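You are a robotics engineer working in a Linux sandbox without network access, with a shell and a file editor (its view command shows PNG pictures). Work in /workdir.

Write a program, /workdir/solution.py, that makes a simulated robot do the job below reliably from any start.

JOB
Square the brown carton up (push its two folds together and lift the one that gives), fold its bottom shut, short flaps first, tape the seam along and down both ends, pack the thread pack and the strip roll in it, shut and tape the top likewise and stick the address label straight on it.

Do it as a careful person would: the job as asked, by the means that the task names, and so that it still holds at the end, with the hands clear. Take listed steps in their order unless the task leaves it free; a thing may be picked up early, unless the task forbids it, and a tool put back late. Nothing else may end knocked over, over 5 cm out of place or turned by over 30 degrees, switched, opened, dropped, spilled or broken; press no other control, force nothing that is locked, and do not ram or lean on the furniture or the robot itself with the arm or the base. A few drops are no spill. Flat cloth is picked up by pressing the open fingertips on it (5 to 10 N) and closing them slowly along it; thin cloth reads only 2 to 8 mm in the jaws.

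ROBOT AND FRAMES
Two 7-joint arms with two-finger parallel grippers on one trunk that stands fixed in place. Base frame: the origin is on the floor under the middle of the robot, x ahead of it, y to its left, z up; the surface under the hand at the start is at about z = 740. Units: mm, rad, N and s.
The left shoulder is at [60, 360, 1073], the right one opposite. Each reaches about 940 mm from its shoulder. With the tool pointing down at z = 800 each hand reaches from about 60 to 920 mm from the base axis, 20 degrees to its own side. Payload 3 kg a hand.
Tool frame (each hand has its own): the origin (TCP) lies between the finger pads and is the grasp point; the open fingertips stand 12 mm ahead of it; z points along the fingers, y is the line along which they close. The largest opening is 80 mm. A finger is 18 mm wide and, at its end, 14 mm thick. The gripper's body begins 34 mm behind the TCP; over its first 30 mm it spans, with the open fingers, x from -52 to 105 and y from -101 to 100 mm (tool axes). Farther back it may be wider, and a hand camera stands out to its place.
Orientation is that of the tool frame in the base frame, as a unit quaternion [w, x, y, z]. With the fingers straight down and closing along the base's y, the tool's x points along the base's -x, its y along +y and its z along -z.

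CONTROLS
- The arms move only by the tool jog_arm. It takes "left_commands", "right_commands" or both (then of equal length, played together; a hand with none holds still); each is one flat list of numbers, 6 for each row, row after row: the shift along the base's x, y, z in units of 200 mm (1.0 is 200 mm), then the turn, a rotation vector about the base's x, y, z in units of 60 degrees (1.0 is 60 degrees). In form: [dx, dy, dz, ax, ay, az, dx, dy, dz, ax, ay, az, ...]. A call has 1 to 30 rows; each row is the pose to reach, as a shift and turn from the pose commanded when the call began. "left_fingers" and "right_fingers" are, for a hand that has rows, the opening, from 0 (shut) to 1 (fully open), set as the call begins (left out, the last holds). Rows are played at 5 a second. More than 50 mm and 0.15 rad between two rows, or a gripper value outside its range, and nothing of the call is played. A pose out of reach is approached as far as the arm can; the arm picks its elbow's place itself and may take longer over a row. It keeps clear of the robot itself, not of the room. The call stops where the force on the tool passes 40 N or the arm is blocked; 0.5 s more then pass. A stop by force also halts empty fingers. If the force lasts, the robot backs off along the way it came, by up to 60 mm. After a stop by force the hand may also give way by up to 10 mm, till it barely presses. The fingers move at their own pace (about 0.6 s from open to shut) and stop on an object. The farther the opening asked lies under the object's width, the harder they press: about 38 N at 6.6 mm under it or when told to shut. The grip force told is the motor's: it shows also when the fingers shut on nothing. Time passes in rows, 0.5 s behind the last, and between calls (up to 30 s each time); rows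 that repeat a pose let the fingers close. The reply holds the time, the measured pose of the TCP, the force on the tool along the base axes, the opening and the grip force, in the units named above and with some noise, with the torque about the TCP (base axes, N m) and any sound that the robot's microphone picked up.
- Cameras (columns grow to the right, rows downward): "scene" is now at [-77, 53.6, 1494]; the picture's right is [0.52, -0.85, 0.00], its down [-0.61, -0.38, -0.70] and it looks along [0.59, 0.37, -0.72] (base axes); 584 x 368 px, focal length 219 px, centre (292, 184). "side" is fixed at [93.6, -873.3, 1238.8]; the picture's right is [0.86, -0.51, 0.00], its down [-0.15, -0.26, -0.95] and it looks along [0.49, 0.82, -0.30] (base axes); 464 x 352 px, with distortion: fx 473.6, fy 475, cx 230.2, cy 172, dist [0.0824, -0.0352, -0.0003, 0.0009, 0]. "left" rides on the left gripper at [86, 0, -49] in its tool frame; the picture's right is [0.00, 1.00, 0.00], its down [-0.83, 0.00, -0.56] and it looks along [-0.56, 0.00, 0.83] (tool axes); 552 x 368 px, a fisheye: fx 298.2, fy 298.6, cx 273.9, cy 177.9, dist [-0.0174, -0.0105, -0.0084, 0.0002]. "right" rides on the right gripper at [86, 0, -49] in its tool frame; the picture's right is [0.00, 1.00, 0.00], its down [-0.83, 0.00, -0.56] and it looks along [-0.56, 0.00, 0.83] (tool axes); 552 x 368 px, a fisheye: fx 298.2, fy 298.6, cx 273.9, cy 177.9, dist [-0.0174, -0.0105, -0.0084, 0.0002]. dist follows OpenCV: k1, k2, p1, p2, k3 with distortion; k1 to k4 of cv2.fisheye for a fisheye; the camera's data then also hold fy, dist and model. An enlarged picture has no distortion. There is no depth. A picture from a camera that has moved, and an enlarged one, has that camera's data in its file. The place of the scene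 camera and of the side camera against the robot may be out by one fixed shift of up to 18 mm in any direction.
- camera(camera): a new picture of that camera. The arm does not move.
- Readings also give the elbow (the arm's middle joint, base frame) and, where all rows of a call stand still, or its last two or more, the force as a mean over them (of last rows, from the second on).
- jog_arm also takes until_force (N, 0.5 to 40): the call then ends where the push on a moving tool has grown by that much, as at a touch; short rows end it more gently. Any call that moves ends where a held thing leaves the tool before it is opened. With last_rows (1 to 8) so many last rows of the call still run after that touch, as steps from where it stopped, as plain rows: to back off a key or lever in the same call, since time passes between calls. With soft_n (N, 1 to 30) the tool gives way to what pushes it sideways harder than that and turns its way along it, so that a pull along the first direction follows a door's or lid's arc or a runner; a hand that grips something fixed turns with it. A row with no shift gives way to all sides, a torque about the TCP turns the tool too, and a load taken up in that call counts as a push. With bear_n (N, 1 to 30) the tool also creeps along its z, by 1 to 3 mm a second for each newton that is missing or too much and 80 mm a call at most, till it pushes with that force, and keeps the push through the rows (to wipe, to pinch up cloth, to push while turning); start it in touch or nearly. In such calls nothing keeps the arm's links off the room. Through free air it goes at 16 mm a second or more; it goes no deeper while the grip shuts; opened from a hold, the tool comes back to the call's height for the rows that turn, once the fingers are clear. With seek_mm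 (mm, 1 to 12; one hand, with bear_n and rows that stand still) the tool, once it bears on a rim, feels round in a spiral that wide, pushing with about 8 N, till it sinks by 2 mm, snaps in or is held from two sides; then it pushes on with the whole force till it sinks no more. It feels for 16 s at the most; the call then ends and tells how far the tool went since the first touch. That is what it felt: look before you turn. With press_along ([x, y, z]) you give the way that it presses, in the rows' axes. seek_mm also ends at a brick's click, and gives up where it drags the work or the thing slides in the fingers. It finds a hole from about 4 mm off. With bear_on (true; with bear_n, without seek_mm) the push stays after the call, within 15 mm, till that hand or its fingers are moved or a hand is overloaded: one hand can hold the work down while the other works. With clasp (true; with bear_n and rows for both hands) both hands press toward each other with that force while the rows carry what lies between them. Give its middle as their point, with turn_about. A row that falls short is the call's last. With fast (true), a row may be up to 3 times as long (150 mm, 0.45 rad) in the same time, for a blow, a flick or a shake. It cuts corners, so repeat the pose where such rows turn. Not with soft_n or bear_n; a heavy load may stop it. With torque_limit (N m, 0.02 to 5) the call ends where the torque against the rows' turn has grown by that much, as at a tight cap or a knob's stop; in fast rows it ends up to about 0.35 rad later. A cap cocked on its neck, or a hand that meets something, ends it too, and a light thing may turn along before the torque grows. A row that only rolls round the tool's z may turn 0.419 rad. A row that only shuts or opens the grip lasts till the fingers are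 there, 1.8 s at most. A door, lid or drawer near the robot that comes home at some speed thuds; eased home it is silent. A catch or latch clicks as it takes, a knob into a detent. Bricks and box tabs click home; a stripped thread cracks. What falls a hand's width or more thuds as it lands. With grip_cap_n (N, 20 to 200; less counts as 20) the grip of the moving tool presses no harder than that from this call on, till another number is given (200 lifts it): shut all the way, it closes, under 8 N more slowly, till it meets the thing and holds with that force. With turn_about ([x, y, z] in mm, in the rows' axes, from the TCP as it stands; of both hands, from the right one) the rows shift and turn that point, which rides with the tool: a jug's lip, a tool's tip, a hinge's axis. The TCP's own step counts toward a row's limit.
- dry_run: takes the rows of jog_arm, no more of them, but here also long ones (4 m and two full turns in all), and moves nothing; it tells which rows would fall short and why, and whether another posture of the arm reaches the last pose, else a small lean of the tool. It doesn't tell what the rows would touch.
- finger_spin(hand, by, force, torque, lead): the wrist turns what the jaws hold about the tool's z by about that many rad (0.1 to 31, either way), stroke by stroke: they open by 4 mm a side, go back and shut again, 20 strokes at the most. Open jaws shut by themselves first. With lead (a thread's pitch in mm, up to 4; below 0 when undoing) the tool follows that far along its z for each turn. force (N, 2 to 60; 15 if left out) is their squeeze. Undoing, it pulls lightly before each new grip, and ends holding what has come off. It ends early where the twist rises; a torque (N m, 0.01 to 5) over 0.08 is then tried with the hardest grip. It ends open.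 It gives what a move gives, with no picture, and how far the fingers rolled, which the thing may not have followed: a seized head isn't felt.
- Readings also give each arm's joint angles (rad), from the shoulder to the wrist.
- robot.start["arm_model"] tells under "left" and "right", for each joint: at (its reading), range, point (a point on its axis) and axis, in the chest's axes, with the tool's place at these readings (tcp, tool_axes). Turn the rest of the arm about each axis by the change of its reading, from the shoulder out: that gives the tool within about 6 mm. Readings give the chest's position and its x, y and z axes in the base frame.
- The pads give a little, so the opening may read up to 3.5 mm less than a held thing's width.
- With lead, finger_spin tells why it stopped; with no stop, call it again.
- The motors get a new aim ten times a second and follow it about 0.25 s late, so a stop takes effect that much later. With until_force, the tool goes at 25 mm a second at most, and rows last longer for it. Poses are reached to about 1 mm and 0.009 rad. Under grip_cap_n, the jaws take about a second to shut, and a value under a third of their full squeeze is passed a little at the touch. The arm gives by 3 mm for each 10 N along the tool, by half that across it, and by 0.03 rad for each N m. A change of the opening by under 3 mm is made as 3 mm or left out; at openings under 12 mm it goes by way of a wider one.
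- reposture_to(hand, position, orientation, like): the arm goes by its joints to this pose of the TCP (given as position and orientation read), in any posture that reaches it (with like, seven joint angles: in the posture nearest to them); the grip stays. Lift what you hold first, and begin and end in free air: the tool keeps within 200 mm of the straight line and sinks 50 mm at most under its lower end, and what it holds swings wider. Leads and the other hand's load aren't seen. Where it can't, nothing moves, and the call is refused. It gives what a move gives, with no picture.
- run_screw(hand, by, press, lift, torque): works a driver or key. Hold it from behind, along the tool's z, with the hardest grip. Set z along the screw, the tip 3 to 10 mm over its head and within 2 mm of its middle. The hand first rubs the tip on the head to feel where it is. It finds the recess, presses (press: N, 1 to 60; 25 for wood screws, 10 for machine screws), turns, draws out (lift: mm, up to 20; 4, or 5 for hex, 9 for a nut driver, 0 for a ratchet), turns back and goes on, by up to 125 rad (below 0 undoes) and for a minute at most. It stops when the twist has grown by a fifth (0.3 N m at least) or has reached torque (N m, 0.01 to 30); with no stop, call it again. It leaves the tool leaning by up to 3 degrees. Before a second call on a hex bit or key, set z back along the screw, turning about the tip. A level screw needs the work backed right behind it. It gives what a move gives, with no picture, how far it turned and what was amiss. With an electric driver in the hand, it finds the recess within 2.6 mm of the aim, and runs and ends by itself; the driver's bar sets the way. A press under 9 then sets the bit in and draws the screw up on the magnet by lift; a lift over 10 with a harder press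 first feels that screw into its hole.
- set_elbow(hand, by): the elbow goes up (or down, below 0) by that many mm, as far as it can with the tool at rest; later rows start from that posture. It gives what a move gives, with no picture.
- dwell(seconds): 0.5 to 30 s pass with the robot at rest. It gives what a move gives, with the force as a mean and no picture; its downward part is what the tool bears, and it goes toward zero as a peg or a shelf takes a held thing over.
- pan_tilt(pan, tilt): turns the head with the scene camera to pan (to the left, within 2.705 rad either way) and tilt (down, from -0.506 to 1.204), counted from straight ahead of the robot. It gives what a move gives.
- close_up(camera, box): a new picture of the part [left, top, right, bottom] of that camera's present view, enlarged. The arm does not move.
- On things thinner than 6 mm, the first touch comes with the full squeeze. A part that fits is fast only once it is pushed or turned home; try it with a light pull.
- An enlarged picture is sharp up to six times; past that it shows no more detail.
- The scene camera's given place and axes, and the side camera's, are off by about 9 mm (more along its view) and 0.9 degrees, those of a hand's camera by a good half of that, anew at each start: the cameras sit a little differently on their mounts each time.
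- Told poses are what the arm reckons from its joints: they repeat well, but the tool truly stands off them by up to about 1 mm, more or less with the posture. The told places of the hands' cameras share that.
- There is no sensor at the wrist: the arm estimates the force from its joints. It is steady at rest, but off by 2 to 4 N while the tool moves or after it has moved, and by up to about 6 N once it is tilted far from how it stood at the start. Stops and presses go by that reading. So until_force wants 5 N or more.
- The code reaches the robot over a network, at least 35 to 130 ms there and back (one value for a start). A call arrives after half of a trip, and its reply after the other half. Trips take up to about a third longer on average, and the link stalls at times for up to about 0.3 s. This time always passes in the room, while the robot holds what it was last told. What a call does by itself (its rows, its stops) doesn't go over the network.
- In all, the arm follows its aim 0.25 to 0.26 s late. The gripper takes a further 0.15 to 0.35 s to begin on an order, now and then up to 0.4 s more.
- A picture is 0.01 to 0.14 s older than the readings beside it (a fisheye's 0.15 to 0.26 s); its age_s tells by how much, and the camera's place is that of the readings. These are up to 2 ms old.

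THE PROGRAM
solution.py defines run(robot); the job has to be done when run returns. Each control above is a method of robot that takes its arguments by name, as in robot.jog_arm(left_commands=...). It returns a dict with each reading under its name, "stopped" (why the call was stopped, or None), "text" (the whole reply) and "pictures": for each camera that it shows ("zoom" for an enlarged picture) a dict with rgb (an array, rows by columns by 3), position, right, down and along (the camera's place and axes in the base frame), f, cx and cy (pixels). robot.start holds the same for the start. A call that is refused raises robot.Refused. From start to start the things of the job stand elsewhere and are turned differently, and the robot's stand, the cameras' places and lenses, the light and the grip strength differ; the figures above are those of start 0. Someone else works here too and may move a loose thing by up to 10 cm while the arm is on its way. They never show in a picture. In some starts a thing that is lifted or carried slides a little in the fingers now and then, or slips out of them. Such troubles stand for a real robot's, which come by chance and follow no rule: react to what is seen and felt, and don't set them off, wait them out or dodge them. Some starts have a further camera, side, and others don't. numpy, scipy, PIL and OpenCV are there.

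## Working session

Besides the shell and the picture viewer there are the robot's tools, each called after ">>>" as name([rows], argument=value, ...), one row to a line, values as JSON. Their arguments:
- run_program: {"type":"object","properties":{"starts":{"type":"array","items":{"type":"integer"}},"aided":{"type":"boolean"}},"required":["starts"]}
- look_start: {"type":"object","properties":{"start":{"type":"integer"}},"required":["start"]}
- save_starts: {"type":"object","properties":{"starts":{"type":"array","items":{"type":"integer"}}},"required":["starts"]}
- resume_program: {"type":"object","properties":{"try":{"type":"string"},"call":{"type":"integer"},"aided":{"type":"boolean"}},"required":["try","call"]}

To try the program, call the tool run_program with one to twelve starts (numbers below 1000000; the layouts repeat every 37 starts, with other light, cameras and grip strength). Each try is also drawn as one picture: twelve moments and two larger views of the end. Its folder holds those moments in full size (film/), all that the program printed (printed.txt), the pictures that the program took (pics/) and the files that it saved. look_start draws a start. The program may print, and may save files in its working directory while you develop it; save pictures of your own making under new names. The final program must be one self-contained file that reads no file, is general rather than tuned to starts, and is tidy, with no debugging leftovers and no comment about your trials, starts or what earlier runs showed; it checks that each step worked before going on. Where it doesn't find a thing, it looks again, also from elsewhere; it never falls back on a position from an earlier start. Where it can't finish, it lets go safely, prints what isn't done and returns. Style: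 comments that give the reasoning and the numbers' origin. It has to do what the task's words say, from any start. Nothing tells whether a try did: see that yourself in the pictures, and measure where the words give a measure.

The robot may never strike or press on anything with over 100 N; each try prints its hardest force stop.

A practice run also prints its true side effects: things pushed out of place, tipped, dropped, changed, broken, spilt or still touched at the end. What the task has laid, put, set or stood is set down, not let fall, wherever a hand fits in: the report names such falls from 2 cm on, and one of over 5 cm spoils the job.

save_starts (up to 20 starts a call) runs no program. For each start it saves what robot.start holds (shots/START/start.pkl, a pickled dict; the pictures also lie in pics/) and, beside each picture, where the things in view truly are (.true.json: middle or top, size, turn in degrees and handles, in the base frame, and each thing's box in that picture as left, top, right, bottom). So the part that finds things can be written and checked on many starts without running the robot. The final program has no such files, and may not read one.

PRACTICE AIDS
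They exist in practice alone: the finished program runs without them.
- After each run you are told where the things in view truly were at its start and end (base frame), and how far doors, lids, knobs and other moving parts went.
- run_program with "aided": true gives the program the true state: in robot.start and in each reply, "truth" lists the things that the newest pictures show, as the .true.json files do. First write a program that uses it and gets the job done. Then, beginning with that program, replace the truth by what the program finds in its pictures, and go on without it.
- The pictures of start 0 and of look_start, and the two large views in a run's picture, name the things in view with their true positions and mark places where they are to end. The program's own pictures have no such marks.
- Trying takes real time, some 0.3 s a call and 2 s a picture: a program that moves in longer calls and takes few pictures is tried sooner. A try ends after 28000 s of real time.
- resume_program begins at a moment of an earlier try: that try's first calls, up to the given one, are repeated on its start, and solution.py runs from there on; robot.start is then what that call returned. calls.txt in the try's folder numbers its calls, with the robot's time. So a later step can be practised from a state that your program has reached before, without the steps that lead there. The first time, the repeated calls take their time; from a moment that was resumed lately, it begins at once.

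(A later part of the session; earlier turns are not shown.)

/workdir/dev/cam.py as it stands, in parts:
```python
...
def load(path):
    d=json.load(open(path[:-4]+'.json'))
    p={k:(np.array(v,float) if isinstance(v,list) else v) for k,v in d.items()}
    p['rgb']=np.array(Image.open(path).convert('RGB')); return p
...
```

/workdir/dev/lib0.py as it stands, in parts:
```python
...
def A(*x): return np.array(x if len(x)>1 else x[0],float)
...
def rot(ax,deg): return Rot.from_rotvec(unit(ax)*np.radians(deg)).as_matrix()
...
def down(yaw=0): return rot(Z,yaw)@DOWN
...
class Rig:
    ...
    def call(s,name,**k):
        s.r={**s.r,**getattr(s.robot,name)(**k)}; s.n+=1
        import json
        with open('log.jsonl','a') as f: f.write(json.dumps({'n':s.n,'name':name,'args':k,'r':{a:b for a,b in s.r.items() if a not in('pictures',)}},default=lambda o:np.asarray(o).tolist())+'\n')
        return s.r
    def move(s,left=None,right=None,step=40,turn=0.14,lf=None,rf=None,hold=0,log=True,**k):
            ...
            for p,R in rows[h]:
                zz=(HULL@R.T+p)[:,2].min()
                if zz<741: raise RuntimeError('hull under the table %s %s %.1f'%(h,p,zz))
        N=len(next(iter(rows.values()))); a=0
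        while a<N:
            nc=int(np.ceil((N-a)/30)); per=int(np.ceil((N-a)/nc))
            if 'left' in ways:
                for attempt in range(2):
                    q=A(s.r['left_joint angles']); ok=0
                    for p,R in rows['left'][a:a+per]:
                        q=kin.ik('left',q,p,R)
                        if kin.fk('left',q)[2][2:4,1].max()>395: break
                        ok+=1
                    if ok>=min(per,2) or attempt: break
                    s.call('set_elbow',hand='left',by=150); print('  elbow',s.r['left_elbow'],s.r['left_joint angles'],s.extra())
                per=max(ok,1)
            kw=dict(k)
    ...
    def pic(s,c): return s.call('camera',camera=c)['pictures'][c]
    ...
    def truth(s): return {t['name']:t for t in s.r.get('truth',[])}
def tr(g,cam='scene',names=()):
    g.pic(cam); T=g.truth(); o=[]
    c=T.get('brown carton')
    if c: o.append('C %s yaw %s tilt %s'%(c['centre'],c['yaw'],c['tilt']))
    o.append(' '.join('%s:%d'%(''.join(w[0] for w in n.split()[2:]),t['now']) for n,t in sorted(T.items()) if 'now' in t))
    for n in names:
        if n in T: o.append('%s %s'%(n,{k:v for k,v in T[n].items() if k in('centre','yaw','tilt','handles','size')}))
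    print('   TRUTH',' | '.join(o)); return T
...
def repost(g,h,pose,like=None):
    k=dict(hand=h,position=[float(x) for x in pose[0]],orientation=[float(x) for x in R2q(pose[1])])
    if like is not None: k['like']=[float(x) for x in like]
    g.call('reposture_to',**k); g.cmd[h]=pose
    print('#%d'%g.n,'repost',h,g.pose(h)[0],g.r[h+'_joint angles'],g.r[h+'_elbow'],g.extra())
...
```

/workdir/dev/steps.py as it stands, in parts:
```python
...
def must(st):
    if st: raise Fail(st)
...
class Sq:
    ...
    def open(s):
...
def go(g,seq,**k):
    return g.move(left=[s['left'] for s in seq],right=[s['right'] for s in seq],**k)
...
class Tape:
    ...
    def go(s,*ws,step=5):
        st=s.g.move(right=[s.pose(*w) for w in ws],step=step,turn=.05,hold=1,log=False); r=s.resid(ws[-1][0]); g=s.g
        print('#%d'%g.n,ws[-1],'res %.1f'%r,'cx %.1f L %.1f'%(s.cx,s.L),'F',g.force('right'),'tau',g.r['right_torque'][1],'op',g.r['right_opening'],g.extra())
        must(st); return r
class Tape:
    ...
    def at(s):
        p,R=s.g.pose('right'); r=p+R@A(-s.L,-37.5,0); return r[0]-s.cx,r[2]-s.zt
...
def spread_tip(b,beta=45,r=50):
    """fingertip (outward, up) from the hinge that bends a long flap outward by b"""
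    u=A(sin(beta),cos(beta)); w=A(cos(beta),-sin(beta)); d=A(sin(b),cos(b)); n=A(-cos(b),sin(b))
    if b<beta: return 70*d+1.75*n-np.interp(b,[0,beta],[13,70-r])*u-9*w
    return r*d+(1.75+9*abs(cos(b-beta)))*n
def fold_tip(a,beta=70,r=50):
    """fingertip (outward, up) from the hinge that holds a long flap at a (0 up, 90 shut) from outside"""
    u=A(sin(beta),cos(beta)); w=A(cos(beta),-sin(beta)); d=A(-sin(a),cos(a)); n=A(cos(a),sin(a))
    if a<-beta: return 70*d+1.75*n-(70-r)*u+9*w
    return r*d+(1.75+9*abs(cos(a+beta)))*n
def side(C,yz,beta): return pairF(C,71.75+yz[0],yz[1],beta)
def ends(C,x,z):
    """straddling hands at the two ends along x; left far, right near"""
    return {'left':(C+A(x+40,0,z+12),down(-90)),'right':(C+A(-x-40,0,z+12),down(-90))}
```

```bash
cd /workdir; for r in 035 036 043 045; do echo "=== $r"; cat runs/${r}_start5/solution.py; done
```

```text
=== 035
import sys,time; sys.path.insert(0,'/workdir/dev')
from steps import *
def run(robot):
    g=Rig(robot)
    try:
        C=A(490,-1,904.5)
        go(g,[pairV(C,80,10),pairV(C,80,-10),pairV(C,82,-26)],step=5,hold=2); tr(g)
        for y,z in((84,-30),(86,-33),(89,-35),(92,-36),(95,-36)):
            st=go(g,[pairV(C,y,z)],step=3,hold=2,until_force=14); tr(g)
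            if st: break
        go(g,[pairV(C,82,-15),pairV(C,82,30)],step=10,hold=2); tr(g)
    except Fail as e: print('FAIL',e)
=== 036
import sys,time; sys.path.insert(0,'/workdir/dev')
from steps import *
def run(robot):
    g=Rig(robot)
    try:
        C=A(490,-1,904.5)
        go(g,[pairV(C,82,90),pairV(C,200,130)],log=False)
        g.move(right=(A(561.7,-1,1030),down(90)),rf=30,log=False)
        g.move(right=(A(561.7,-1,955),down(90)),step=15,log=False)
        g.move(right=(None,None),rf=0,hold=4,log=False)
        g.move(right=[(A(490-a/3,-1,955.5)+rot(Z,a)@A(71.7,0,0),down(90+a)) for a in range(-10,-91,-10)],hold=1,log=False)
        g.move(right=(None,None),rf=30,hold=3,log=False); tr(g)
        C=A(520,-1,902)
        g.move(right=[(A(520,-73,1020),None),(A(520,-200,1050),None)],log=False)
        for h in('left','right'): repost(g,h,pairF(C,200,90,70)[h],[0.1,0.4,0,2.4,1.6,1.3,0.3])
        go(g,[pairF(C,110,60,70)],lf=40,rf=40,log=False)
        for a in(0,20,40,55,70,80,88,92):
            r=np.interp(a,[30,80],[58,42])
            st=go(g,[pairF(C,71.75-r*sin(a)+2*cos(a),r*cos(a)+2*sin(a)+9*sin(70)*np.interp(a,[10,40],[0,1]),70)],step=4,hold=2); tr(g)
            if st: break
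        g.pic('side')
        go(g,[pairF(C,45,45,70),pairF(C,100,70,70),pairF(C,200,120,70)],step=15,log=False); tr(g)
        repost(g,'left',(A(460,0,1030),down(0)),[-0.3,0,0,2.3,0,1,-0.3])
        g.move(left=(A(455,-1,980),down(0)),lf=60,log=False)
        for z in(950,935,925,918,914,911):
            g.move(left=(A(455,-1,z),down(0)),step=4,hold=2); tr(g)
        g.pic('side'); print('RESUME',g.n)
    except Fail as e: print('FAIL',e)
=== 043
import sys,time; sys.path.insert(0,'/workdir/dev')
from steps import *
def run(robot):
    g=Rig(robot)
    try:
        g.cmd['left']=(A(455,-1,911),down(0))
        getgun(g)
        repost(g,'right',gp((670,-200,960),-25),[0.45,1.0,-0.4,1.3,2,1.57,1.4])
        g.move(right=gp((670,-2,940),-35),log=False)
        g.move(right=gp((655,-2,822),-35),step=20,log=False); g.move(left=((455,-1,909),None),hold=1,log=False)
        print('RESUME',g.n)
        xf=625.5; y=-2
        for d in(-10,-5,-2,0,2,4):
            g.move(right=gp((xf+12-d,y,822),-35),step=3,hold=3); rol(g); print('      left',g.force('left'))
        z=822
        for d in(4,8,12):
            g.move(right=gp((xf+12-d,y,z),-35),step=3,hold=3); rol(g); print('      left',g.force('left'))
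            z+=25
            g.move(right=gp((xf+12-d,y,z),-35),step=5,hold=3); rol(g); print('      left',g.force('left')); zat(g,'side',A(630,0,860),45); tr(g)
        g.move(right=gp((xf+40,y,z+20),-35),step=5,hold=3); rol(g); zat(g,'side',A(630,0,860),45)
    except Fail as e: print('FAIL',e)
=== 045
import sys,time; sys.path.insert(0,'/workdir/dev')
from steps import *
def run(robot):
    g=Rig(robot)
    try:
        g.cmd['left']=(A(455,-1,909),down(0)); g.cmd['right']=gp((655,-2,822),-35)
        t=Tape(g,524,-2,903.75); W=112
        g.move(right=gp((655,-2,850),-38),step=10)
        for i in range(6):
            r=t.go((W,-52,-38,-90,6),step=3)[0]; t.cx+=r
            if abs(r)<1: break
        t.cx+=.5*t.go((W,-28,-38,-90,6))[0]
        t.go((W,-3,-38,-90,6))
        t.go((W+2,10,-36),(W-2,19,-28),(97,18,-15),step=3); zat(g,'side',A(620,0,890),40)
        t.go((96,12,-15,0,7),(80,12,-15,0,7),step=3); zat(g,'side',A(620,0,890),40)
        g.move(left=[((455,-1,935),None)],step=5)
        g.move(left=[((455,0,1000),None),((455,230,1030),None)],log=False); tr(g)
        for u,psi,f in((55,5,10),(10,12,10),(-40,12,10),(-70,25,9),(-90,42,6)):
            r=t.go((u,12,psi,0,f),step=6)[1]
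            if psi<20: t.L+=.6*r; t.cx-=.6*r*sin(38)
        tr(g)
        g.move(left=[((600,200,1000),None),((600,-1,980),None),((600,-1,930),None)],log=False)
        g.move(left=((600,-1,908),None),step=4,hold=1); tr(g)
        print('RESUME',g.n,t.cx,t.L)
        t.go((-101,12,45,0,6),step=3); zat(g,'side',A(410,0,880),40)
        t.go((-116,12,52),(-122,4,60),(-120,-5,62),step=3); zat(g,'side',A(410,0,880),40)
        for i in range(3):
            r=t.go((-W,-6,62,90,6),step=3)[0]; t.cx+=r
            if abs(r)<1: break
        t.cx+=.5*t.go((-W,-28,58,90,6))[0]
        t.cx+=.5*t.go((-W,-52,51,90,5.5))[0]; tr(g); zat(g,'side',A(410,0,880),40)
        print('RESUME',g.n,t.cx,t.L)
        for psi in(46,42,38,34,30):
            t.go((-W,-52,psi,90,3))
            if 'snap' in g.r['text']: break
        zat(g,'side',A(410,0,880),40)
        t.go((-W-25,-52,psi)); zat(g,'side',A(410,0,880),40); zat(g,'scene',A(410,0,880),30); tr(g)
    except Fail as e: print('FAIL',e)
```

```bash
cd /workdir; for r in 046 047 048 049; do echo "=== $r"; cat runs/${r}_start5/solution.py; done; ls runs
```

```text
=== 046
import sys,time; sys.path.insert(0,'/workdir/dev')
from steps import *
def run(robot):
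    g=Rig(robot)
    try:
        g.move(left=[((600,-1,940),None),((600,0,1000),None),((560,260,1050),None)],log=False)
        g.move(right=[gp((380,-2,960),42),gp((500,-50,980),12),gp((670,-200,960),-25)],log=False)
        G=A(614.4,-444,770); yaw=35
        repost(g,'right',(G+Z*300,down(yaw)),[-0.5,0.2,0.4,2.0,-0.2,0.9,-0.6])
        g.move(right=(G+Z*20,None),log=False)
        g.move(right=(G-Z*3,None),step=4,until_force=6)
        g.move(right=(None,None),rf=50,hold=3)
        g.move(right=[(G+Z*60,None),(A(520,-330,1000),down(0))],log=False); tr(g,'side',['red tape gun'])
        print('RESUME',g.n)
        roll(g,(525,-3,856),(500,30,843.5),(0,0),-90,top=905,like=[0.14,0.44,-0.03,2.5,2.0,1.5,-1.4],op=50,half=73.5); g.pic('side')
        roll(g,(500,30,843.5),(500,30,787.75),(-26,15),-90,top=905,op=50,half=73.5); g.pic('side')
        print('RESUME',g.n)
    except Fail as e: print('FAIL',e)
=== 047
import sys,time; sys.path.insert(0,'/workdir/dev')
from steps import *
def run(robot):
    g=Rig(robot)
    try:
        C=A(499.5,30.5,833.75)
        go(g,[side(C,(70,20),80),side(C,(60,110),60),side(C,spread_tip(0)+A(-4,25),45)],lf=40,rf=40); 
        go(g,[side(C,spread_tip(0)+A(-4,0),45)],step=5,hold=1); tr(g)
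        for bb in((0,10,20),(30,45,60),(75,90,105,120),(135,150)):
            st=go(g,[side(C,spread_tip(b),45) for b in bb],step=5,hold=1); tr(g)
            must(st)
        g.pic('side')
        go(g,[side(C,spread_tip(b),45) for b in(135,120,105,90,75,60)]+[side(C,(120,120),45)],step=12,log=False); tr(g); g.pic('side')
        g.move(right=(A(480,-250,1000),None),log=False)
        repost(g,'left',(A(560,260,1000),down(0)),[0,0,0,2.3,0,1,0])
        print('RESUME',g.n)
        for name,yaw1,at,off in(('thread pack',0,(25,12),15),('strip roll',180,(-42,-8),0)):
            t=tr(g)[name]; yaw=(t['yaw']+90)%180-90 if off else 90
            P=A(*t['centre'][:2],789)-rot(Z,yaw)@X*off
            g.move(left=(P+Z*150,down(yaw)),lf=80,log=False)
            must(g.move(left=[(P+Z*30,None),(P,None)],step=15,log=False))
            g.move(left=(None,None),lf=0,grip_cap_n=20,hold=6); print(g.r['left_grip_force'])
            must(g.move(left=(P+Z*185,None),step=25))
            Q=A(C[0]+at[0],C[1]+at[1],806)
            must(g.move(left=(Q+A(0,0,170),down(yaw1)),step=25))
            must(g.move(left=(Q+Z*70,None),step=15)); tr(g,names=[name]); g.pic('side')
            g.move(left=(Q,None),step=4,until_force=12); tr(g,names=[name]); g.pic('side')
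            g.move(left=(None,None),lf=g.r['left_opening']+10,hold=3)
            g.move(left=(Q+Z*170,None),step=15); tr(g,names=[name])
        print('RESUME',g.n)
    except Fail as e: print('FAIL',e)
=== 048
import sys,time; sys.path.insert(0,'/workdir/dev')
from steps import *
def run(robot):
    g=Rig(robot)
    try:
        C=A(498.5,30.5,833.75)
        for name,yaw1,at,off in(('strip roll',-179.9,(-42,-8),0),):
            t=tr(g)[name]; yaw=-90
            P=A(*t['centre'][:2],789)
            g.move(left=(P+Z*200,down(yaw)),lf=80,log=False)
            for dz in(150,100,60,30):
                g.move(left=(P+Z*dz,down(yaw)),lf=80,log=False); t=tr(g,'left',[name])[name]; P=A(*t['centre'][:2],789)
            must(g.move(left=[(P+Z*30,None),(P,None)],step=15,log=False))
            g.move(left=(None,None),lf=0,grip_cap_n=20,hold=6); print(g.r['left_grip_force'])
            must(g.move(left=(P+Z*185,None),step=25))
            Q=A(C[0]+at[0],C[1]+at[1],806)
            must(g.move(left=(Q+A(12,0,170),down(yaw1)),step=25))
            must(g.move(left=(Q+A(12,0,48),None),step=15)); tr(g,names=[name])
            g.move(left=[(Q+Z*44,None),(Q,None)],step=4,until_force=12); tr(g,names=[name]); g.pic('side')
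            g.move(left=(None,None),lf=g.r['left_opening']+10,hold=3)
            g.move(left=[(Q+Z*44,None),(Q+A(12,0,50),None),(Q+A(12,0,170),None)],step=15); tr(g,names=[name,'thread pack'])
        print('RESUME',g.n)
        K=C+Z*2.5
        g.move(left=ends(K,130,130)['left'],log=False)
        go(g,[ends(K,130,130),ends(K,130,40)],lf=80,rf=80)
        for w in([(95,38),(82,33)],[(82,10)],[(82,-5)],[(82,-12)],[(82,-18)],[(82,-23)]):
            st=go(g,[ends(K,*v) for v in w],step=5,hold=1); tr(g)
        g.pic('side')
        go(g,[ends(K,82,30),ends(K,100,90)],step=12,log=False); tr(g)
        g.move(left=(C+A(0,250,170),down(-90)),log=False)
        g.move(right=[(C+A(0,-40,110),None),(C+A(0,-40,60),None)],log=False)
        for z in(40,25,15,10):
            g.move(right=(C+A(0,-40,z),None),step=5,hold=1); tr(g)
        g.pic('side'); print('RESUME',g.n)
    except Fail as e: print('FAIL',e)
=== 049
import sys,time; sys.path.insert(0,'/workdir/dev')
from steps import *
def run(robot):
    g=Rig(robot)
    try:
        C=A(498.5,30.5,833.75)
        K=C-Z*4+Z*2.5
        g.move(left=ends(K,130,130)['left'],log=False)
        repost(g,'right',(A(400,-200,1000),down(-90)),[0.4,0,0,2.4,0,0.9,-1.2])
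        go(g,[ends(K,130,130),ends(K,130,40)],lf=80,rf=80)
        for w in([(95,38),(82,33)],[(82,10)],[(82,-5)],[(82,-12)],[(82,-18)],[(82,-23)]):
            st=go(g,[ends(K,*v) for v in w],step=5,hold=1); tr(g)
        g.pic('side')
        go(g,[ends(K,82,30),ends(K,100,90)],step=12,log=False); tr(g)
        g.move(right=(C+A(-50,-250,170),down(-90)),log=False)
        g.move(left=[(C+A(0,40,110),None),(C+A(0,40,60),None)],log=False)
        for z in(40,25,15,8):
            g.move(left=(C+A(0,40,z),None),step=5,hold=1); tr(g)
        g.pic('side'); print('RESUME',g.n)
        like=[0.1,0.4,0,2.4,1.6,1.3,0.3]
        repost(g,'right',side(C,(130,90),70)['right'],like)
        g.move(right=[side(C,(100,-8),70)['right'],side(C,fold_tip(-80)-A(0,8),70)['right']],rf=50,step=15,log=False)
        for aa in((-80,-70,-55,-40),(-20,0),(20,40),(55,70),(80,)):
            must(g.move(right=[side(C,fold_tip(a),70)['right'] for a in aa],step=6,hold=1)); tr(g)
        g.pic('side')
        g.move(left=[(C+A(0,40,60),None),(C+A(0,250,150),None)],step=20,log=False); tr(g)
        repost(g,'left',side(C,(130,90),70)['left'],like)
        g.move(left=[side(C,(100,-8),70)['left'],side(C,fold_tip(-80)-A(0,8),70)['left']],lf=50,step=15,log=False)
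        for aa in((-80,-70,-55,-40),(-20,0),(20,40),(55,70),(80,)):
            must(g.move(left=[side(C,fold_tip(a),70)['left'] for a in aa],step=6,hold=1)); tr(g)
        go(g,[side(C,fold_tip(92,r=42),70)],step=4,hold=2); tr(g); g.pic('side')
        go(g,[pairF(C,45,45,70),pairF(C,100,70,70),pairF(C,200,120,70)],step=15,log=False); tr(g); g.pic('side')
        print('RESUME',g.n)
    except Fail as e: print('FAIL',e)
003_start0
004_start10
005_start5
006_start5
007_start5
008_start5
009_start5
010_start5
011_start5
012_start5
013_start5
014_start5
015_start5
016_start5
017_start5
018_start5
019_start5
020_start5
021_start5
022_start5
023_start5
024_start5
025_start5
026_start5
027_start5
028_start5
029_start5
030_start5
031_start5
032_start5
033_start5
034_start5
035_start5
036_start5
037_start5
038_start5
039_start5
040_start5
041_start5
042_start5
043_start5
044_start5
045_start5
046_start5
047_start5
048_start5
049_start5
```

```bash
cd /workdir; cat runs/049_start5/printed.txt | cut -c1-260; cat runs/049_start5/calls.txt | tail -70 | cut -c1-120
```

```text
#2 repost right [ 399.9 -200.  1000. ] [-0.949, -1.41, 1.19, 2.597, 1.164, 1.625, 1.121] [-56.1, -66.1, 1154.0] 
#3 461.5 l [668.6  29.9 884.2] err [ 0.1 -0.6 -0. ] F [0.  1.3 1.4] op 80.0 ey 268.9 
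#3 461.5 r [328.1  30.3 884.2] err [-0.4 -0.2 -0. ] F [-0.3 -0.5  1.4] op 80.0 ey -103.0 
#4 464.6 l [621.6  30.2 876.9] err [ 1.1 -0.3 -0.4] F [ 5.9 -1.   0.8] op 79.3 ey 274.1 
#4 464.6 r [375.   31.  876.9] err [-1.5  0.5 -0.4] F [-5.1  0.2 -0.2] op 79.3 ey -76.2 
   TRUTH C [496.0, 102.0, 787.0] yaw -1.0 tilt 90 | bbf:90 btf:-77 bw:91 fbf:90 ftf:-77 lbf:92 ltf:46 lw:88 rbf:91 rtf:43 rw:88
#6 466.5 l [620.   28.8 857.2] err [-0.5 -1.7  3. ] F [-2.6  0.7  8.5] op 80.0 ey 270.8 
#6 466.5 r [377.7  30.7 856.7] err [1.2 0.2 2.5] F [0.5 0.1 4.9] op 80.0 ey -73.8 
   TRUTH C [496.0, 102.0, 787.0] yaw -1.0 tilt 90 | bbf:90 btf:-77 bw:91 fbf:90 ftf:-77 lbf:92 ltf:69 lw:88 rbf:91 rtf:66 rw:88
#8 468.1 l [618.7  28.5 841.6] err [-1.8 -2.   2.4] F [-4.6  1.6  9.8] op 80.0 ey 267.9 
#8 468.1 r [378.9  30.7 842.1] err [2.4 0.2 2.9] F [ 3.3 -0.3  7.8] op 80.0 ey -71.0 
   TRUTH C [496.0, 102.0, 787.0] yaw -1.0 tilt 90 | bbf:90 btf:-77 bw:91 fbf:90 ftf:-77 lbf:91 ltf:91 lw:88 rbf:91 rtf:92 rw:88
#10 469.4 l [619.1  28.5 835.8] err [-1.4 -2.   3.5] F [-2.   2.8  8.5] op 80.0 ey 267.2 
#10 469.4 r [378.   31.  835.6] err [1.5 0.5 3.4] F [ 2.2 -0.8  8.4] op 80.0 ey -71.1 
   TRUTH C [496.0, 102.0, 787.0] yaw -1.0 tilt 90 | bbf:90 btf:-77 bw:91 fbf:90 ftf:-77 lbf:91 ltf:106 lw:88 rbf:91 rtf:109 rw:88
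#12 470.8 l [619.9  28.6 833.4] err [-0.6 -1.9  7.1] F [-3.5  4.1 15.1] op 80.0 ey 266.9 
#12 470.8 r [377.1  30.8 831.8] err [0.6 0.3 5.5] F [-0.7 -1.5 13.4] op 79.8 ey -70.8 
   TRUTH C [496.0, 102.0, 787.0] yaw -1.0 tilt 90 | bbf:90 btf:-77 bw:91 fbf:90 ftf:-77 lbf:90 ltf:114 lw:88 rbf:90 rtf:115 rw:88
#14 471.9 l [620.1  28.5 832.9] err [-0.4 -2.  11.6] F [-4.3  3.7 23. ] op 80.0 ey 267.1 
#14 471.9 r [377.3  30.9 830.8] err [0.8 0.4 9.5] F [-3.9 -0.6 24.2] op 79.5 ey -72.0 
   TRUTH C [496.0, 102.0, 787.0] yaw -1.0 tilt 90 | bbf:90 btf:-77 bw:91 fbf:90 ftf:-77 lbf:90 ltf:114 lw:88 rbf:90 rtf:115 rw:88
   TRUTH C [496.0, 102.0, 787.0] yaw -1.0 tilt 90 | bbf:90 btf:-77 bw:91 fbf:90 ftf:-77 lbf:90 ltf:62 lw:88 rbf:90 rtf:63 rw:88
#21 480.8 l [498.8  69.7 873.8] err [ 0.3 -0.8  0. ] F [ 0.5 -1.4 -0.1] op 80.0 ey 296.0 
   TRUTH C [496.0, 102.0, 787.0] yaw -1.0 tilt 90 | bbf:90 btf:-77 bw:91 fbf:90 ftf:-77 lbf:90 ltf:64 lw:88 rbf:90 rtf:63 rw:88
#23 482.3 l [498.6  70.1 858.7] err [ 0.1 -0.4 -0. ] F [0.2 1.7 2.7] op 80.0 ey 293.0 
   TRUTH C [496.0, 102.0, 787.0] yaw -1.0 tilt 90 | bbf:90 btf:-77 bw:91 fbf:90 ftf:-77 lbf:90 ltf:76 lw:88 rbf:90 rtf:76 rw:88
#25 483.7 l [498.   69.8 848.9] err [-0.5 -0.7  0.1] F [-0.7  2.2  2.4] op 80.0 ey 291.2 
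   TRUTH C [496.0, 102.0, 787.0] yaw -1.0 tilt 90 | bbf:90 btf:-77 bw:91 fbf:90 ftf:-77 lbf:90 ltf:84 lw:88 rbf:90 rtf:85 rw:88
#27 485.0 l [498.   69.8 842.2] err [-0.5 -0.7  0.5] F [-0.5  0.9  4.1] op 79.6 ey 290.1 
   TRUTH C [496.0, 102.0, 787.0] yaw -1.0 tilt 90 | bbf:90 btf:-77 bw:91 fbf:90 ftf:-77 lbf:90 ltf:90 lw:88 rbf:90 rtf:91 rw:88
RESUME 29
#30 repost right [ 498.7 -183.2  927.5] [0.206, 0.188, -0.187, 2.459, 1.438, 1.286, 0.517] [198.9, -346.9, 1368.0] 
#32 494.2 r [498.1 -92.3 869.3] err [-0.4 -0.3 -0.7] F [-1.  -0.8  0.8] op 49.9 ey -309.1 
   TRUTH C [496.0, 102.0, 787.0] yaw -1.0 tilt 90 | bbf:90 btf:-40 bw:91 fbf:90 ftf:-77 lbf:90 ltf:91 lw:88 rbf:90 rtf:91 rw:88
#34 496.8 r [498.6 -58.3 888.1] err [ 0.1 -0.9  0.2] F [-1.  -2.4  0.5] op 49.9 ey -301.9 
   TRUTH C [496.0, 102.0, 787.0] yaw -1.0 tilt 90 | bbf:90 btf:0 bw:91 fbf:90 ftf:-77 lbf:90 ltf:91 lw:88 rbf:90 rtf:91 rw:88
#36 499.1 r [498.9 -25.  879.1] err [ 0.4 -0.9 -0.2] F [ 0.7 -2.1  2.1] op 50.2 ey -288.1 
   TRUTH C [496.0, 103.0, 787.0] yaw -1.0 tilt 90 | bbf:90 btf:38 bw:91 fbf:90 ftf:-77 lbf:90 ltf:90 lw:88 rbf:90 rtf:91 rw:88
#38 501.0 r [497.9  -7.9 864.3] err [-0.6  0.6  1.2] F [ 1.  -1.8  4.5] op 49.9 ey -279.0 
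   TRUTH C [496.0, 103.0, 787.0] yaw -1.0 tilt 90 | bbf:90 btf:67 bw:91 fbf:90 ftf:-77 lbf:90 ltf:91 lw:88 rbf:90 rtf:91 rw:88
#40 502.4 r [498.7  -4.1 857.6] err [0.2 0.8 1.7] F [ 1.2 -2.5  4.9] op 49.9 ey -276.2 
   TRUTH C [496.0, 103.0, 787.0] yaw -1.0 tilt 90 | bbf:90 btf:76 bw:91 fbf:90 ftf:-77 lbf:90 ltf:91 lw:88 rbf:90 rtf:91 rw:88
   TRUTH C [496.0, 103.0, 787.0] yaw -1.0 tilt 90 | bbf:90 btf:76 bw:91 fbf:90 ftf:-77 lbf:90 ltf:88 lw:88 rbf:90 rtf:89 rw:88
#45 repost left [498.2 243.1 928.2] [0.106, 0.197, -0.239, 2.445, 1.314, 1.367, 0.504] [202.1, 365.0, 1366.9] 
#47 515.6 l [498.6 153.1 870.1] err [0.1 0.1 0.1] F [-2.2 -2.   0.4] op 49.9 ey 329.0 
   TRUTH C [496.0, 103.0, 787.0] yaw -1.0 tilt 90 | bbf:90 btf:76 bw:91 fbf:90 ftf:-38 lbf:89 ltf:88 lw:88 rbf:89 rtf:89 rw:88
#49 518.2 l [498.4 118.2 887.3] err [-0.1 -0.2 -0.6] F [-2.6  0.4  0.2] op 49.9 ey 320.8 
   TRUTH C [496.0, 94.0, 807.0] yaw -1.0 tilt 98 | bbf:90 btf:86 bw:91 fbf:90 ftf:-28 lbf:89 ltf:89 lw:88 rbf:89 rtf:89 rw:88
#51 520.5 l [498.6  87.  879.7] err [0.1 1.9 0.4] F [-3.1  3.3  2.6] op 49.9 ey 309.0 
   TRUTH C [495.0, 88.0, 816.0] yaw 0.0 tilt 102 | bbf:90 btf:90 bw:91 fbf:90 ftf:7 lbf:89 ltf:90 lw:88 rbf:89 rtf:90 rw:88
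#53 522.3 l [499.7  71.7 863.6] err [1.2 2.2 0.5] F [-0.7  5.3  2.5] op 49.9 ey 301.1 
   TRUTH C [496.0, 76.0, 787.0] yaw 0.0 tilt 90 | bbf:90 btf:80 bw:91 fbf:90 ftf:41 lbf:89 ltf:88 lw:88 rbf:89 rtf:89 rw:88
#55 523.6 l [499.7  66.8 858.5] err [1.2 0.9 2.6] F [0.1 2.5 7.6] op 49.9 ey 298.0 
   TRUTH C [496.0, 76.0, 787.0] yaw 0.0 tilt 90 | bbf:90 btf:80 bw:91 fbf:90 ftf:59 lbf:89 ltf:88 lw:88 rbf:89 rtf:89 rw:88
#57 525.4 l [500.1  70.7 851.2] err [ 1.6 -0.5  4.5] F [-2.2  1.  14. ] op 49.9 ey 298.0 
#57 525.4 r [499.4 -11.5 849.9] err [ 0.9 -1.3  3.2] F [ 0.8 -4.7  9.2] op 49.9 ey -276.9 
   TRUTH C [496.0, 78.0, 787.0] yaw 0.0 tilt 90 | bbf:90 btf:87 bw:91 fbf:90 ftf:75 lbf:89 ltf:89 lw:88 rbf:89 rtf:89 rw:88
   TRUTH C [495.0, 76.0, 787.0] yaw 0.0 tilt 90 | bbf:90 btf:23 bw:91 fbf:90 ftf:11 lbf:89 ltf:80 lw:88 rbf:89 rtf:84 rw:88
RESUME 62
284 444.0 s jog_arm
285 444.1 s camera
286 447.7 s jog_arm
287 447.8 s camera
288 448.0 s camera
289 449.6 s jog_arm
290 452.6 s jog_arm
291 452.7 s camera
292 455.8 s jog_arm
293 458.6 s reposture_to
294 461.5 s jog_arm
295 464.6 s jog_arm
296 464.7 s camera
297 466.5 s jog_arm
298 466.7 s camera
299 468.1 s jog_arm
300 468.2 s camera
301 469.4 s jog_arm
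302 469.6 s camera
303 470.8 s jog_arm
304 470.9 s camera
305 471.9 s jog_arm
306 472.1 s camera
307 472.2 s camera
308 475.0 s jog_arm
309 475.1 s camera
310 477.3 s jog_arm
311 479.1 s jog_arm
312 480.8 s jog_arm
313 480.9 s camera
314 482.3 s jog_arm
315 482.4 s camera
316 483.7 s jog_arm
317 483.8 s camera
318 485.0 s jog_arm
319 485.2 s camera
320 485.3 s camera
321 488.4 s reposture_to
322 491.2 s jog_arm
323 494.2 s jog_arm
324 494.4 s camera
325 496.8 s jog_arm
326 496.9 s camera
327 499.1 s jog_arm
328 499.4 s camera
329 501.0 s jog_arm
330 501.1 s camera
331 502.4 s jog_arm
332 502.5 s camera
333 502.6 s camera
334 506.2 s jog_arm
335 506.4 s camera
336 509.8 s reposture_to
337 512.6 s jog_arm
338 515.6 s jog_arm
339 515.7 s camera
340 518.2 s jog_arm
341 518.3 s camera
342 520.5 s jog_arm
343 520.7 s camera
344 522.3 s jog_arm
345 522.4 s camera
346 523.6 s jog_arm
347 523.7 s camera
348 525.4 s jog_arm
349 525.5 s camera
350 525.6 s camera
351 529.5 s jog_arm
352 529.6 s camera
353 529.7 s camera
```

```bash
cd /workdir; cat dev/cam.py dev/layouts.py dev/kin.py dev/last.sh dev/film.sh dev/mont.py; ls shots/0 shots/0/pics; python3 -c "
import json
d=json.load(open('shots/0/pics/000_scene.true.json'))
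for t in (d if isinstance(d,list) else d['things']): print(t)
"
```

```text
import numpy as np, cv2, json
from PIL import Image
def load(path):
    d=json.load(open(path[:-4]+'.json'))
    p={k:(np.array(v,float) if isinstance(v,list) else v) for k,v in d.items()}
    p['rgb']=np.array(Image.open(path).convert('RGB')); return p
def project(p,P):
    d=np.asarray(P,float)-p['position']; x,y,z=d@p['right'],d@p['down'],d@p['along']
    fy=p.get('fy',p['f']); m=p.get('model')
    if m=='fisheye':
        r=np.hypot(x,y)+1e-9; t=np.arctan2(r,z); k=p['dist']; t2=t*t
        s=t*(1+t2*(k[0]+t2*(k[1]+t2*(k[2]+t2*k[3]))))/r; a,b=x*s,y*s
        a=np.where(t>1.3,1e3,a)
    else:
        z=np.maximum(z,1e-3); a,b=x/z,y/z
        if m:
            k=p['dist']; r2=a*a+b*b; s=1+r2*(k[0]+r2*(k[1]+r2*k[4]))
            a,b=a*s+2*k[2]*a*b+k[3]*(r2+2*a*a),b*s+k[2]*(r2+2*b*b)+2*k[3]*a*b
    return np.stack([p['cx']+p['f']*a,p['cy']+fy*b],-1)
def ray(p,uv):
    uv=np.asarray(uv,float); a=(uv[...,0]-p['cx'])/p['f']; b=(uv[...,1]-p['cy'])/p.get('fy',p['f'])
    if p.get('model')=='fisheye':
        td=np.hypot(a,b)+1e-9; t=td.copy(); k=p['dist']
        for _ in range(8): t2=t*t; t=td/(1+t2*(k[0]+t2*(k[1]+t2*(k[2]+t2*k[3]))))
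        a,b,c=a*np.sin(t)/td,b*np.sin(t)/td,np.cos(t)
    else: c=np.ones_like(a)
    d=a[...,None]*p['right']+b[...,None]*p['down']+c[...,None]*p['along']
    return d/np.linalg.norm(d,axis=-1,keepdims=True)
def onz(p,uv,z):
    d=ray(p,uv); return p['position']+d*((z-p['position'][2])/d[...,2:3])
def topview(p,z,x0,x1,y0,y1,res):
    xs=np.arange(x1,x0,-res); ys=np.arange(y1,y0,-res)
    P=np.stack([*np.meshgrid(xs,ys,indexing='ij'),np.full((len(xs),len(ys)),z)],-1)
    uv=project(p,P).astype(np.float32)
    return cv2.remap(p['rgb'],uv[...,0],uv[...,1],cv2.INTER_LINEAR)
import json,glob,numpy as np,cv2
def things(s):
    T={}
    for f in glob.glob(f'/workdir/shots/{s}/pics/*.true.json'):
        for t in json.load(open(f))['things']: T[t['name']]=t
    return T
if __name__=='__main__':
    S=0.2; W,H=240,190
    M=np.full((H*7,W*6,3),255,np.uint8)
    for s in range(37):
        T=things(s); im=np.full((H,W,3),235,np.uint8)
        px=lambda p:(int((600-p[1])*S),int((1120-p[0])*S))
        for x in(400,600,800): cv2.line(im,px((x,600)),px((x,-600)),(210,210,210))
        for y in(-200,0,200): cv2.line(im,px((200,y)),px((1100,y)),(210,210,210))
        def rect(c,yaw,a0,a1,b0,b1,col):
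            r=np.radians(yaw); u=np.array([np.cos(r),np.sin(r)]); v=np.array([-u[1],u[0]]); c=np.array(c[:2])
            cv2.fillPoly(im,[np.array([px(c+a*u+b*v) for a,b in((a0,b0),(a1,b0),(a1,b1),(a0,b1))])],col)
        if 'brown carton' in T:
            t=T['brown carton']; rect(t['centre'],t['yaw'],-100,240,-115,115,(90,130,170)); rect(t['centre'],t['yaw'],-100,40,-115,-45,(60,90,130))
        else: print(s,list(T))
        for n,col in(('thread pack',(160,40,140)),('strip roll',(0,120,255))):
            if n in T: t=T[n]; a,b=t['size'][:2]; rect(t['centre'],t['yaw'],-a/2,a/2,-b/2,b/2,col)
        if 'label feeder' in T: t=T['label feeder']; a,b=t['size'][:2]; rect(t['centre'],t['yaw'],-a/2,a/2,-b/2,b/2,(90,50,20))
        if 'address label' in T: t=T['address label']; a,b=t['size'][:2]; rect(t['centre'],t['yaw'],-a/2,a/2,-b/2,b/2,(255,255,255))
        if 'carton leaflet' in T: t=T['carton leaflet']; a,b=t['size'][:2]; rect(t['centre'],t['yaw'],-a/2,a/2,-b/2,b/2,(150,150,150))
        if 'red tape gun' in T:
            t=T['red tape gun']; rect(t['centre'],t['yaw'],-153,-20,-27,-5,(0,0,200)); rect(t['centre'],t['yaw'],-20,153,-62,62,(0,80,200))
        cv2.putText(im,str(s),(3,14),0,.5,(0,0,0)); cv2.rectangle(im,(0,0),(W-1,H-1),(0,0,0))
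        M[s//6*H:s//6*H+H,s%6*W:s%6*W+W]=im
    cv2.imwrite('/workdir/dev/m.png',M)
import numpy as np, pickle
from scipy.spatial.transform import Rotation as Rot
ST=pickle.load(open('/workdir/shots/0/start.pkl','rb')); MODEL=ST['arm_model']; CH=np.array([0,0,1073.1])
def rodr(a,t):
    K=np.array([[0,-a[2],a[1]],[a[2],0,-a[0]],[-a[1],a[0],0]]); return np.eye(3)+np.sin(t)*K+(1-np.cos(t))*K@K
def fk(h,q):
    m=MODEL[h]; R=np.eye(3); t=CH.copy(); pts=[];axs=[]
    for i in range(7):
        a=np.array(m['axis'][i]); a=a/np.linalg.norm(a); p=np.array(m['point'][i])
        pts.append(R@p+t); axs.append(R@a)
        Ri=rodr(a,q[i]-m['at'][i]); t=R@(p-Ri@p)+t; R=R@Ri
    return R@np.array(m['tcp'])+t, R@np.array(m['tool_axes']).T, np.array(pts),np.array(axs)
if __name__=='__main__':
    np.set_printoptions(precision=2,suppress=True)
    for h,q in(('left',[-0.675, 0.609, 0.984, 2.569, 0.248, 0.101, -1.653]),('right',[-0.831, 0.559, 1.011, 2.601, 0.428, 0.183, -1.904]),('left',[0]*7),('right',[0]*7)):
        p,R,pts,ax=fk(h,q); print(h,p,'\n',R,'\n',np.hstack([pts,ax]))
LO={h:np.array(MODEL[h]['range'])[:,0] for h in('left','right')}; HI={h:np.array(MODEL[h]['range'])[:,1] for h in('left','right')}
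def jac(h,q):
    p,R,pts,ax=fk(h,q); return p,R,np.vstack([np.cross(ax,p-pts).T/1000,ax.T]),pts
def ik(h,q,p1,R1,it=6,W=None):
    q=np.array(q,float); W=np.ones(7) if W is None else W
    for _ in range(it):
        p,R,J,_=jac(h,q); e=np.r_[(p1-p)/1000,Rot.from_matrix(R1@R.T).as_rotvec()]
        if np.abs(e).max()<2e-4: break
        JW=J*W; dq=JW.T@np.linalg.solve(JW@J.T+1e-4*np.eye(6),e); q=np.clip(q+dq,LO[h],HI[h])
    return q
def null(h,q):
    J=jac(h,q)[2]; return np.linalg.svd(J)[2][-1]
def solve_all(h,p,R,n=40,seed=0):
    rng=np.random.default_rng(seed); out=[]
    for _ in range(n):
        q=rng.uniform(LO[h],HI[h])*[.5,.6,.5,1,1,1,1]
        for it in range(60):
            p0,R0,J,_=jac(h,q); e=np.r_[(p-p0)/1000,Rot.from_matrix(R@R0.T).as_rotvec()]
            if np.abs(e).max()<3e-4: out.append(q); break
            dq=J.T@np.linalg.solve(J@J.T+1e-3*np.eye(6),e); dq*=min(1,.5/np.abs(dq).max()); q=np.clip(q+dq,LO[h],HI[h])
    return out
def margin(h,q): return np.minimum(q-LO[h],HI[h]-q).min()
def follow(h,q,poses):
    qs=[];err=0
    for p,R in poses:
        q=ik(h,q,p,R,it=10); p0,R0,_,_=fk(h,q); err=max(err,np.linalg.norm(p-p0),100*np.linalg.norm(Rot.from_matrix(R@R0.T).as_rotvec())); qs.append(q)
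    return np.array(qs),err
def dense(poses,step=30,turn=.12):
    out=[poses[0]]
    for p,R in poses[1:]:
        p0,R0=out[-1]; rv=Rot.from_matrix(R@R0.T).as_rotvec(); m=max(1,int(np.ceil(max(np.linalg.norm(p-p0)/step,np.linalg.norm(rv)/turn))))
        out+=[(p0+(p-p0)*j/m,Rot.from_rotvec(rv*j/m).as_matrix()@R0) for j in range(1,m+1)]
    return out
def best(h,poses,n=40,top=3,ymax=395):
    P=dense(poses); res=[]
    for q in solve_all(h,*P[0],n=n):
        qs,err=follow(h,q,P); pts=np.array([fk(h,x)[2] for x in qs])
        if err<2 and (h=='right' or pts[:,2:4,1].max()<ymax): res.append((min(margin(h,x) for x in qs),qs[0],qs[-1],pts[0,3],pts[-1,3],np.abs(np.diff(qs,axis=0)).max() if len(qs)>1 else 0))
    res.sort(key=lambda r:-r[0]); return res[:top]
cd /workdir; R=$(ls -d runs/* | tail -1); echo $R; head -n ${2:-0} $R/printed.txt | cut -c1-220; python3 dev/mont.py dev/m.png ${1:-4} ${3:-1} $R/pics/*_zoom.png
cd /workdir; R=$(ls -d runs/* | tail -1); echo $R; head -n ${2:-0} $R/printed.txt | cut -c1-220; python3 dev/mont.py dev/m.png ${1:-4} ${3:-1} $R/pics/*_side.png
import sys,glob
from PIL import Image, ImageDraw
# usage: mont.py out cols scale files...
out,cols,sc=sys.argv[1],int(sys.argv[2]),float(sys.argv[3]); fs=sys.argv[4:]
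ims=[Image.open(f).convert('RGB') for f in fs]
ims=[im.resize((int(im.width*sc),int(im.height*sc)),Image.LANCZOS) for im in ims]
w=max(i.width for i in ims); h=max(i.height for i in ims)
M=Image.new('RGB',(w*cols,h*((len(ims)+cols-1)//cols)))
for i,im in enumerate(ims):
    ImageDraw.Draw(im).text((3,3),fs[i].split('/')[-1][:-4],fill=(255,255,0))
    M.paste(im,((i%cols)*w,(i//cols)*h))
M.save(out)
shots/0:
pics
start.pkl

shots/0/pics:
000_left.json
000_left.png
000_left.true.json
000_right.json
000_right.png
000_right.true.json
000_scene.json
000_scene.png
000_scene.true.json
000_side.json
000_side.png
000_side.true.json
{'name': 'brown carton', 'centre': [638.0, 61.0, 742.0], 'size': [200.0, 91.0, 4.0], 'yaw': -74.0, 'tilt': 0, 'foot_top_z': [740.0, 743.0]}
{'name': 'thread pack', 'centre': [651.0, 403.0, 765.0], 'size': [105.0, 38.0, 50.0], 'yaw': 15.0, 'tilt': 0, 'foot_top_z': [740.0, 790.0], 'box': [302, 159, 315, 182]}
{'name': 'brown carton inside', 'top': [600.0, 50.0, 813.0], 'size': [188.0, 128.0], 'yaw': -74.0}
{'name': 'strip roll', 'centre': [630.0, 268.0, 765.0], 'size': [54.0, 54.0, 51.0], 'yaw': 160.0, 'tilt': 0, 'foot_top_z': [740.0, 791.0], 'box': [326, 175, 339, 191]}
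{'name': 'address label', 'centre': [785.0, 252.0, 815.0], 'size': [76.0, 114.0, 0.0], 'yaw': -79.0, 'tilt': 0, 'foot_top_z': [814.0, 816.0], 'box': [340, 150, 360, 167]}
{'name': 'brown carton back bottom flap', 'centre': [599.0, -96.0, 751.0], 'handles': [[582.0, -135.0, 751.0]], 'moves': 'turns', 'axis': [0.28, -0.96, 0.0], 'pivot': [633.0, -86.0, 751.0], 'now': 0.0, 'shut_open': [90.0, 0.0], 'box': [387, 213, 441, 239]}
{'name': 'brown carton front bottom flap', 'centre': [560.0, 38.0, 742.0], 'handles': [[525.0, 62.0, 742.0]], 'moves': 'turns', 'axis': [-0.28, 0.96, 0.0], 'pivot': [594.0, 48.0, 742.0], 'now': 0.0, 'shut_open': [90.0, 0.0], 'box': [351, 209, 401, 232]}
{'name': 'brown carton right bottom flap', 'centre': [611.0, -124.0, 744.0], 'handles': [[579.0, -110.0, 743.0]], 'moves': 'turns', 'axis': [-0.28, 0.96, -0.03], 'pivot': [646.0, -114.0, 744.0], 'now': -0.0, 'shut_open': [90.0, 0.0]}
{'name': 'brown carton left bottom flap', 'centre': [555.0, 68.0, 748.0], 'handles': [[535.0, 39.0, 749.0]], 'moves': 'turns', 'axis': [0.28, -0.96, 0.03], 'pivot': [589.0, 78.0, 748.0], 'now': 0.0, 'shut_open': [90.0, 0.0], 'box': [352, 206, 386, 226]}
{'name': 'brown carton back wall', 'centre': [677.0, -73.0, 751.0], 'moves': 'turns', 'axis': [-0.96, -0.28, 0.0], 'pivot': [705.0, -169.0, 749.0], 'now': 178.0, 'shut_open': [90.0, 0.0], 'box': [386, 197, 439, 224]}
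{'name': 'brown carton right wall', 'centre': [686.0, -102.0, 744.0], 'moves': 'turns', 'axis': [-0.96, -0.28, 0.0], 'pivot': [666.0, -35.0, 743.0], 'now': 2.0, 'shut_open': [90.0, 0.0]}
{'name': 'brown carton left wall', 'centre': [629.0, 90.0, 748.0], 'moves': 'turns', 'axis': [-0.96, -0.28, 0.0], 'pivot': [649.0, 23.0, 749.0], 'now': 2.0, 'shut_open': [90.0, 0.0], 'box': [352, 192, 386, 212]}
{'name': 'brown carton back top flap', 'centre': [755.0, -50.0, 751.0], 'handles': [[781.0, -43.0, 751.0]], 'moves': 'turns', 'axis': [-0.28, 0.96, 0.0], 'pivot': [721.0, -60.0, 751.0], 'now': 0.0, 'shut_open': [90.0, 0.0], 'box': [386, 186, 433, 206]}
{'name': 'brown carton right top flap', 'centre': [760.0, -80.0, 744.0], 'handles': [[786.0, -73.0, 744.0]], 'moves': 'turns', 'axis': [0.28, -0.96, 0.03], 'pivot': [726.0, -90.0, 744.0], 'now': -0.0, 'shut_open': [90.0, 0.0]}
{'name': 'brown carton front top flap', 'centre': [716.0, 84.0, 742.0], 'handles': [[742.0, 92.0, 742.0]], 'moves': 'turns', 'axis': [0.28, -0.96, 0.0], 'pivot': [682.0, 74.0, 742.0], 'now': 0.0, 'shut_open': [90.0, 0.0]}
{'name': 'brown carton left top flap', 'centre': [704.0, 112.0, 748.0], 'handles': [[730.0, 120.0, 748.0]], 'moves': 'turns', 'axis': [-0.28, 0.96, -0.03], 'pivot': [669.0, 102.0, 748.0], 'now': 0.0, 'shut_open': [90.0, 0.0], 'box': [354, 181, 385, 197]}
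```

```bash
cd /workdir; cat > solution.py <<'EOF'
import sys,time; sys.path.insert(0,'/workdir/dev')
from steps import *
def near(h,pose,q0):
    q=np.array(q0,float)
    for _ in range(8): q=kin.ik(h,q,*pose,it=10)
    return q
def run(robot):
    g=Rig(robot)
    try:
        C=A(499.5,30.5,833.75)
        go(g,[side(C,(70,20),80),side(C,(60,110),60),side(C,spread_tip(0)+A(-4,25),45)],lf=40,rf=40,log=False)
        go(g,[side(C,spread_tip(0)+A(-4,0),45)],step=5,hold=1,log=False)
        must(go(g,[side(C,spread_tip(b),45) for b in (0,10,20,30,45,60,75,90,100)],step=5,hold=1)); tr(g)
        go(g,[side(C,spread_tip(b),45) for b in(90,75,60,45)]+[side(C,(120,120),45)],step=12,log=False); tr(g)
        g.move(right=(A(480,-250,1000),down(0)),left=(A(520,260,1000),down(0)),log=False); print(g.r['left_joint angles'],g.r['right_joint angles'])
        for name,yaw1,at,off in(('thread pack',0,(25,12),15),('strip roll',-179.9,(-42,-8),0)):
            t=tr(g)[name]; yaw=(t['yaw']+90)%180-90 if off else -90
            P=A(*t['centre'][:2],789)-rot(Z,yaw)@X*off
            g.move(left=(P+Z*200,down(yaw)),lf=80,log=False)
            for dz in(150,100,60,30):
                g.move(left=(P+Z*dz,down(yaw)),lf=80,log=False); g.pic('left'); t=g.truth()[name]; P=A(*t['centre'][:2],789)-rot(Z,yaw)@X*off
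            must(g.move(left=[(P+Z*30,None),(P,None)],step=15,log=False))
            g.move(left=(None,None),lf=0,grip_cap_n=20,hold=6,log=False)
            must(g.move(left=(P+Z*185,None),step=25,log=False))
            Q=A(C[0]+at[0],C[1]+at[1],806); d=0 if off else 12
            must(g.move(left=(Q+A(d,0,170),down(yaw1)),step=25,log=False))
            must(g.move(left=(Q+A(d,0,48),None),step=15,log=False))
            must(g.move(left=[(Q+Z*44,None),(Q,None)],step=4,hold=1)); tr(g,names=[name])
            g.move(left=(None,None),lf=g.r['left_opening']+10,hold=3,log=False)
            g.move(left=[(Q+Z*44,None),(Q+A(d,0,50),None),(Q+A(d,0,170),None)],step=15,log=False); tr(g,names=[name])
        print('RESUME',g.n)
        K=C-Z*1.5
        g.move(left=ends(K,130,130)['left'],right=(A(400,-200,1000),down(-90)),log=False); print(g.r['left_joint angles'],g.r['right_joint angles'])
        go(g,[ends(K,130,130),ends(K,130,40)],lf=80,rf=80); print(g.r['left_joint angles'],g.r['right_joint angles'])
        must(go(g,[ends(K,*v) for v in ((95,38),(82,33),(82,-13))],step=5,hold=1)); tr(g)
        go(g,[ends(K,82,30),ends(K,100,90)],step=12,log=False); tr(g)
        g.move(right=(C+A(-50,-250,170),down(-90)),log=False)
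        g.move(left=[(C+A(0,40,110),None),(C+A(0,40,50),None)],log=False)
        g.move(left=(C+A(0,40,8),None),step=5,hold=1); tr(g)
        like=[0.1,0.4,0,2.4,1.6,1.3,0.3]
        repost(g,'right',side(C,(130,90),70)['right'],like)
        g.move(right=[side(C,(100,-8),70)['right'],side(C,fold_tip(-80)-A(0,8),70)['right']],rf=50,step=15,log=False)
        must(g.move(right=[side(C,fold_tip(a),70)['right'] for a in (-80,-70,-55,-40,-20,0,20,40,55,70,80)],step=6,hold=1)); tr(g)
        g.move(left=[(C+A(0,40,60),None),(C+A(0,250,150),None)],step=20,log=False)
        for dz in(0,3,6):
            must(g.move(right=side(C,fold_tip(90,r=42)-A(0,dz),70)['right'],step=3,hold=1)); tr(g)
        print('RESUME',g.n)
        repost(g,'left',side(C,(130,90),70)['left'],like)
        g.move(left=[side(C,(100,-8),70)['left'],side(C,fold_tip(-80)-A(0,8),70)['left']],lf=50,step=15,log=False)
        for aa in((-80,-70,-55,-40,-20,0),(20,40,55,70,80)):
            must(g.move(left=[side(C,fold_tip(a),70)['left'] for a in aa],step=6,hold=1)); tr(g)
        go(g,[side(C,fold_tip(90,r=42)-A(0,6),70)],step=3,hold=2); tr(g)
        print('RESUME',g.n)
        for i in range(2):
            go(g,[side(C,fold_tip(a),70) for a in(80,70,55,40,20,0)],step=10,log=False); tr(g)
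            go(g,[side(C,fold_tip(a),70) for a in(20,40,55,70,80)]+[side(C,fold_tip(90,r=42)-A(0,6),70)],step=6,log=False)
            g.call('dwell',seconds=30)
        go(g,[side(C,fold_tip(a),70) for a in(80,70,55,40,20,0)],step=10,log=False); tr(g)
    except Fail as e: print('FAIL',e)
EOF
```

```text
(no output)
```

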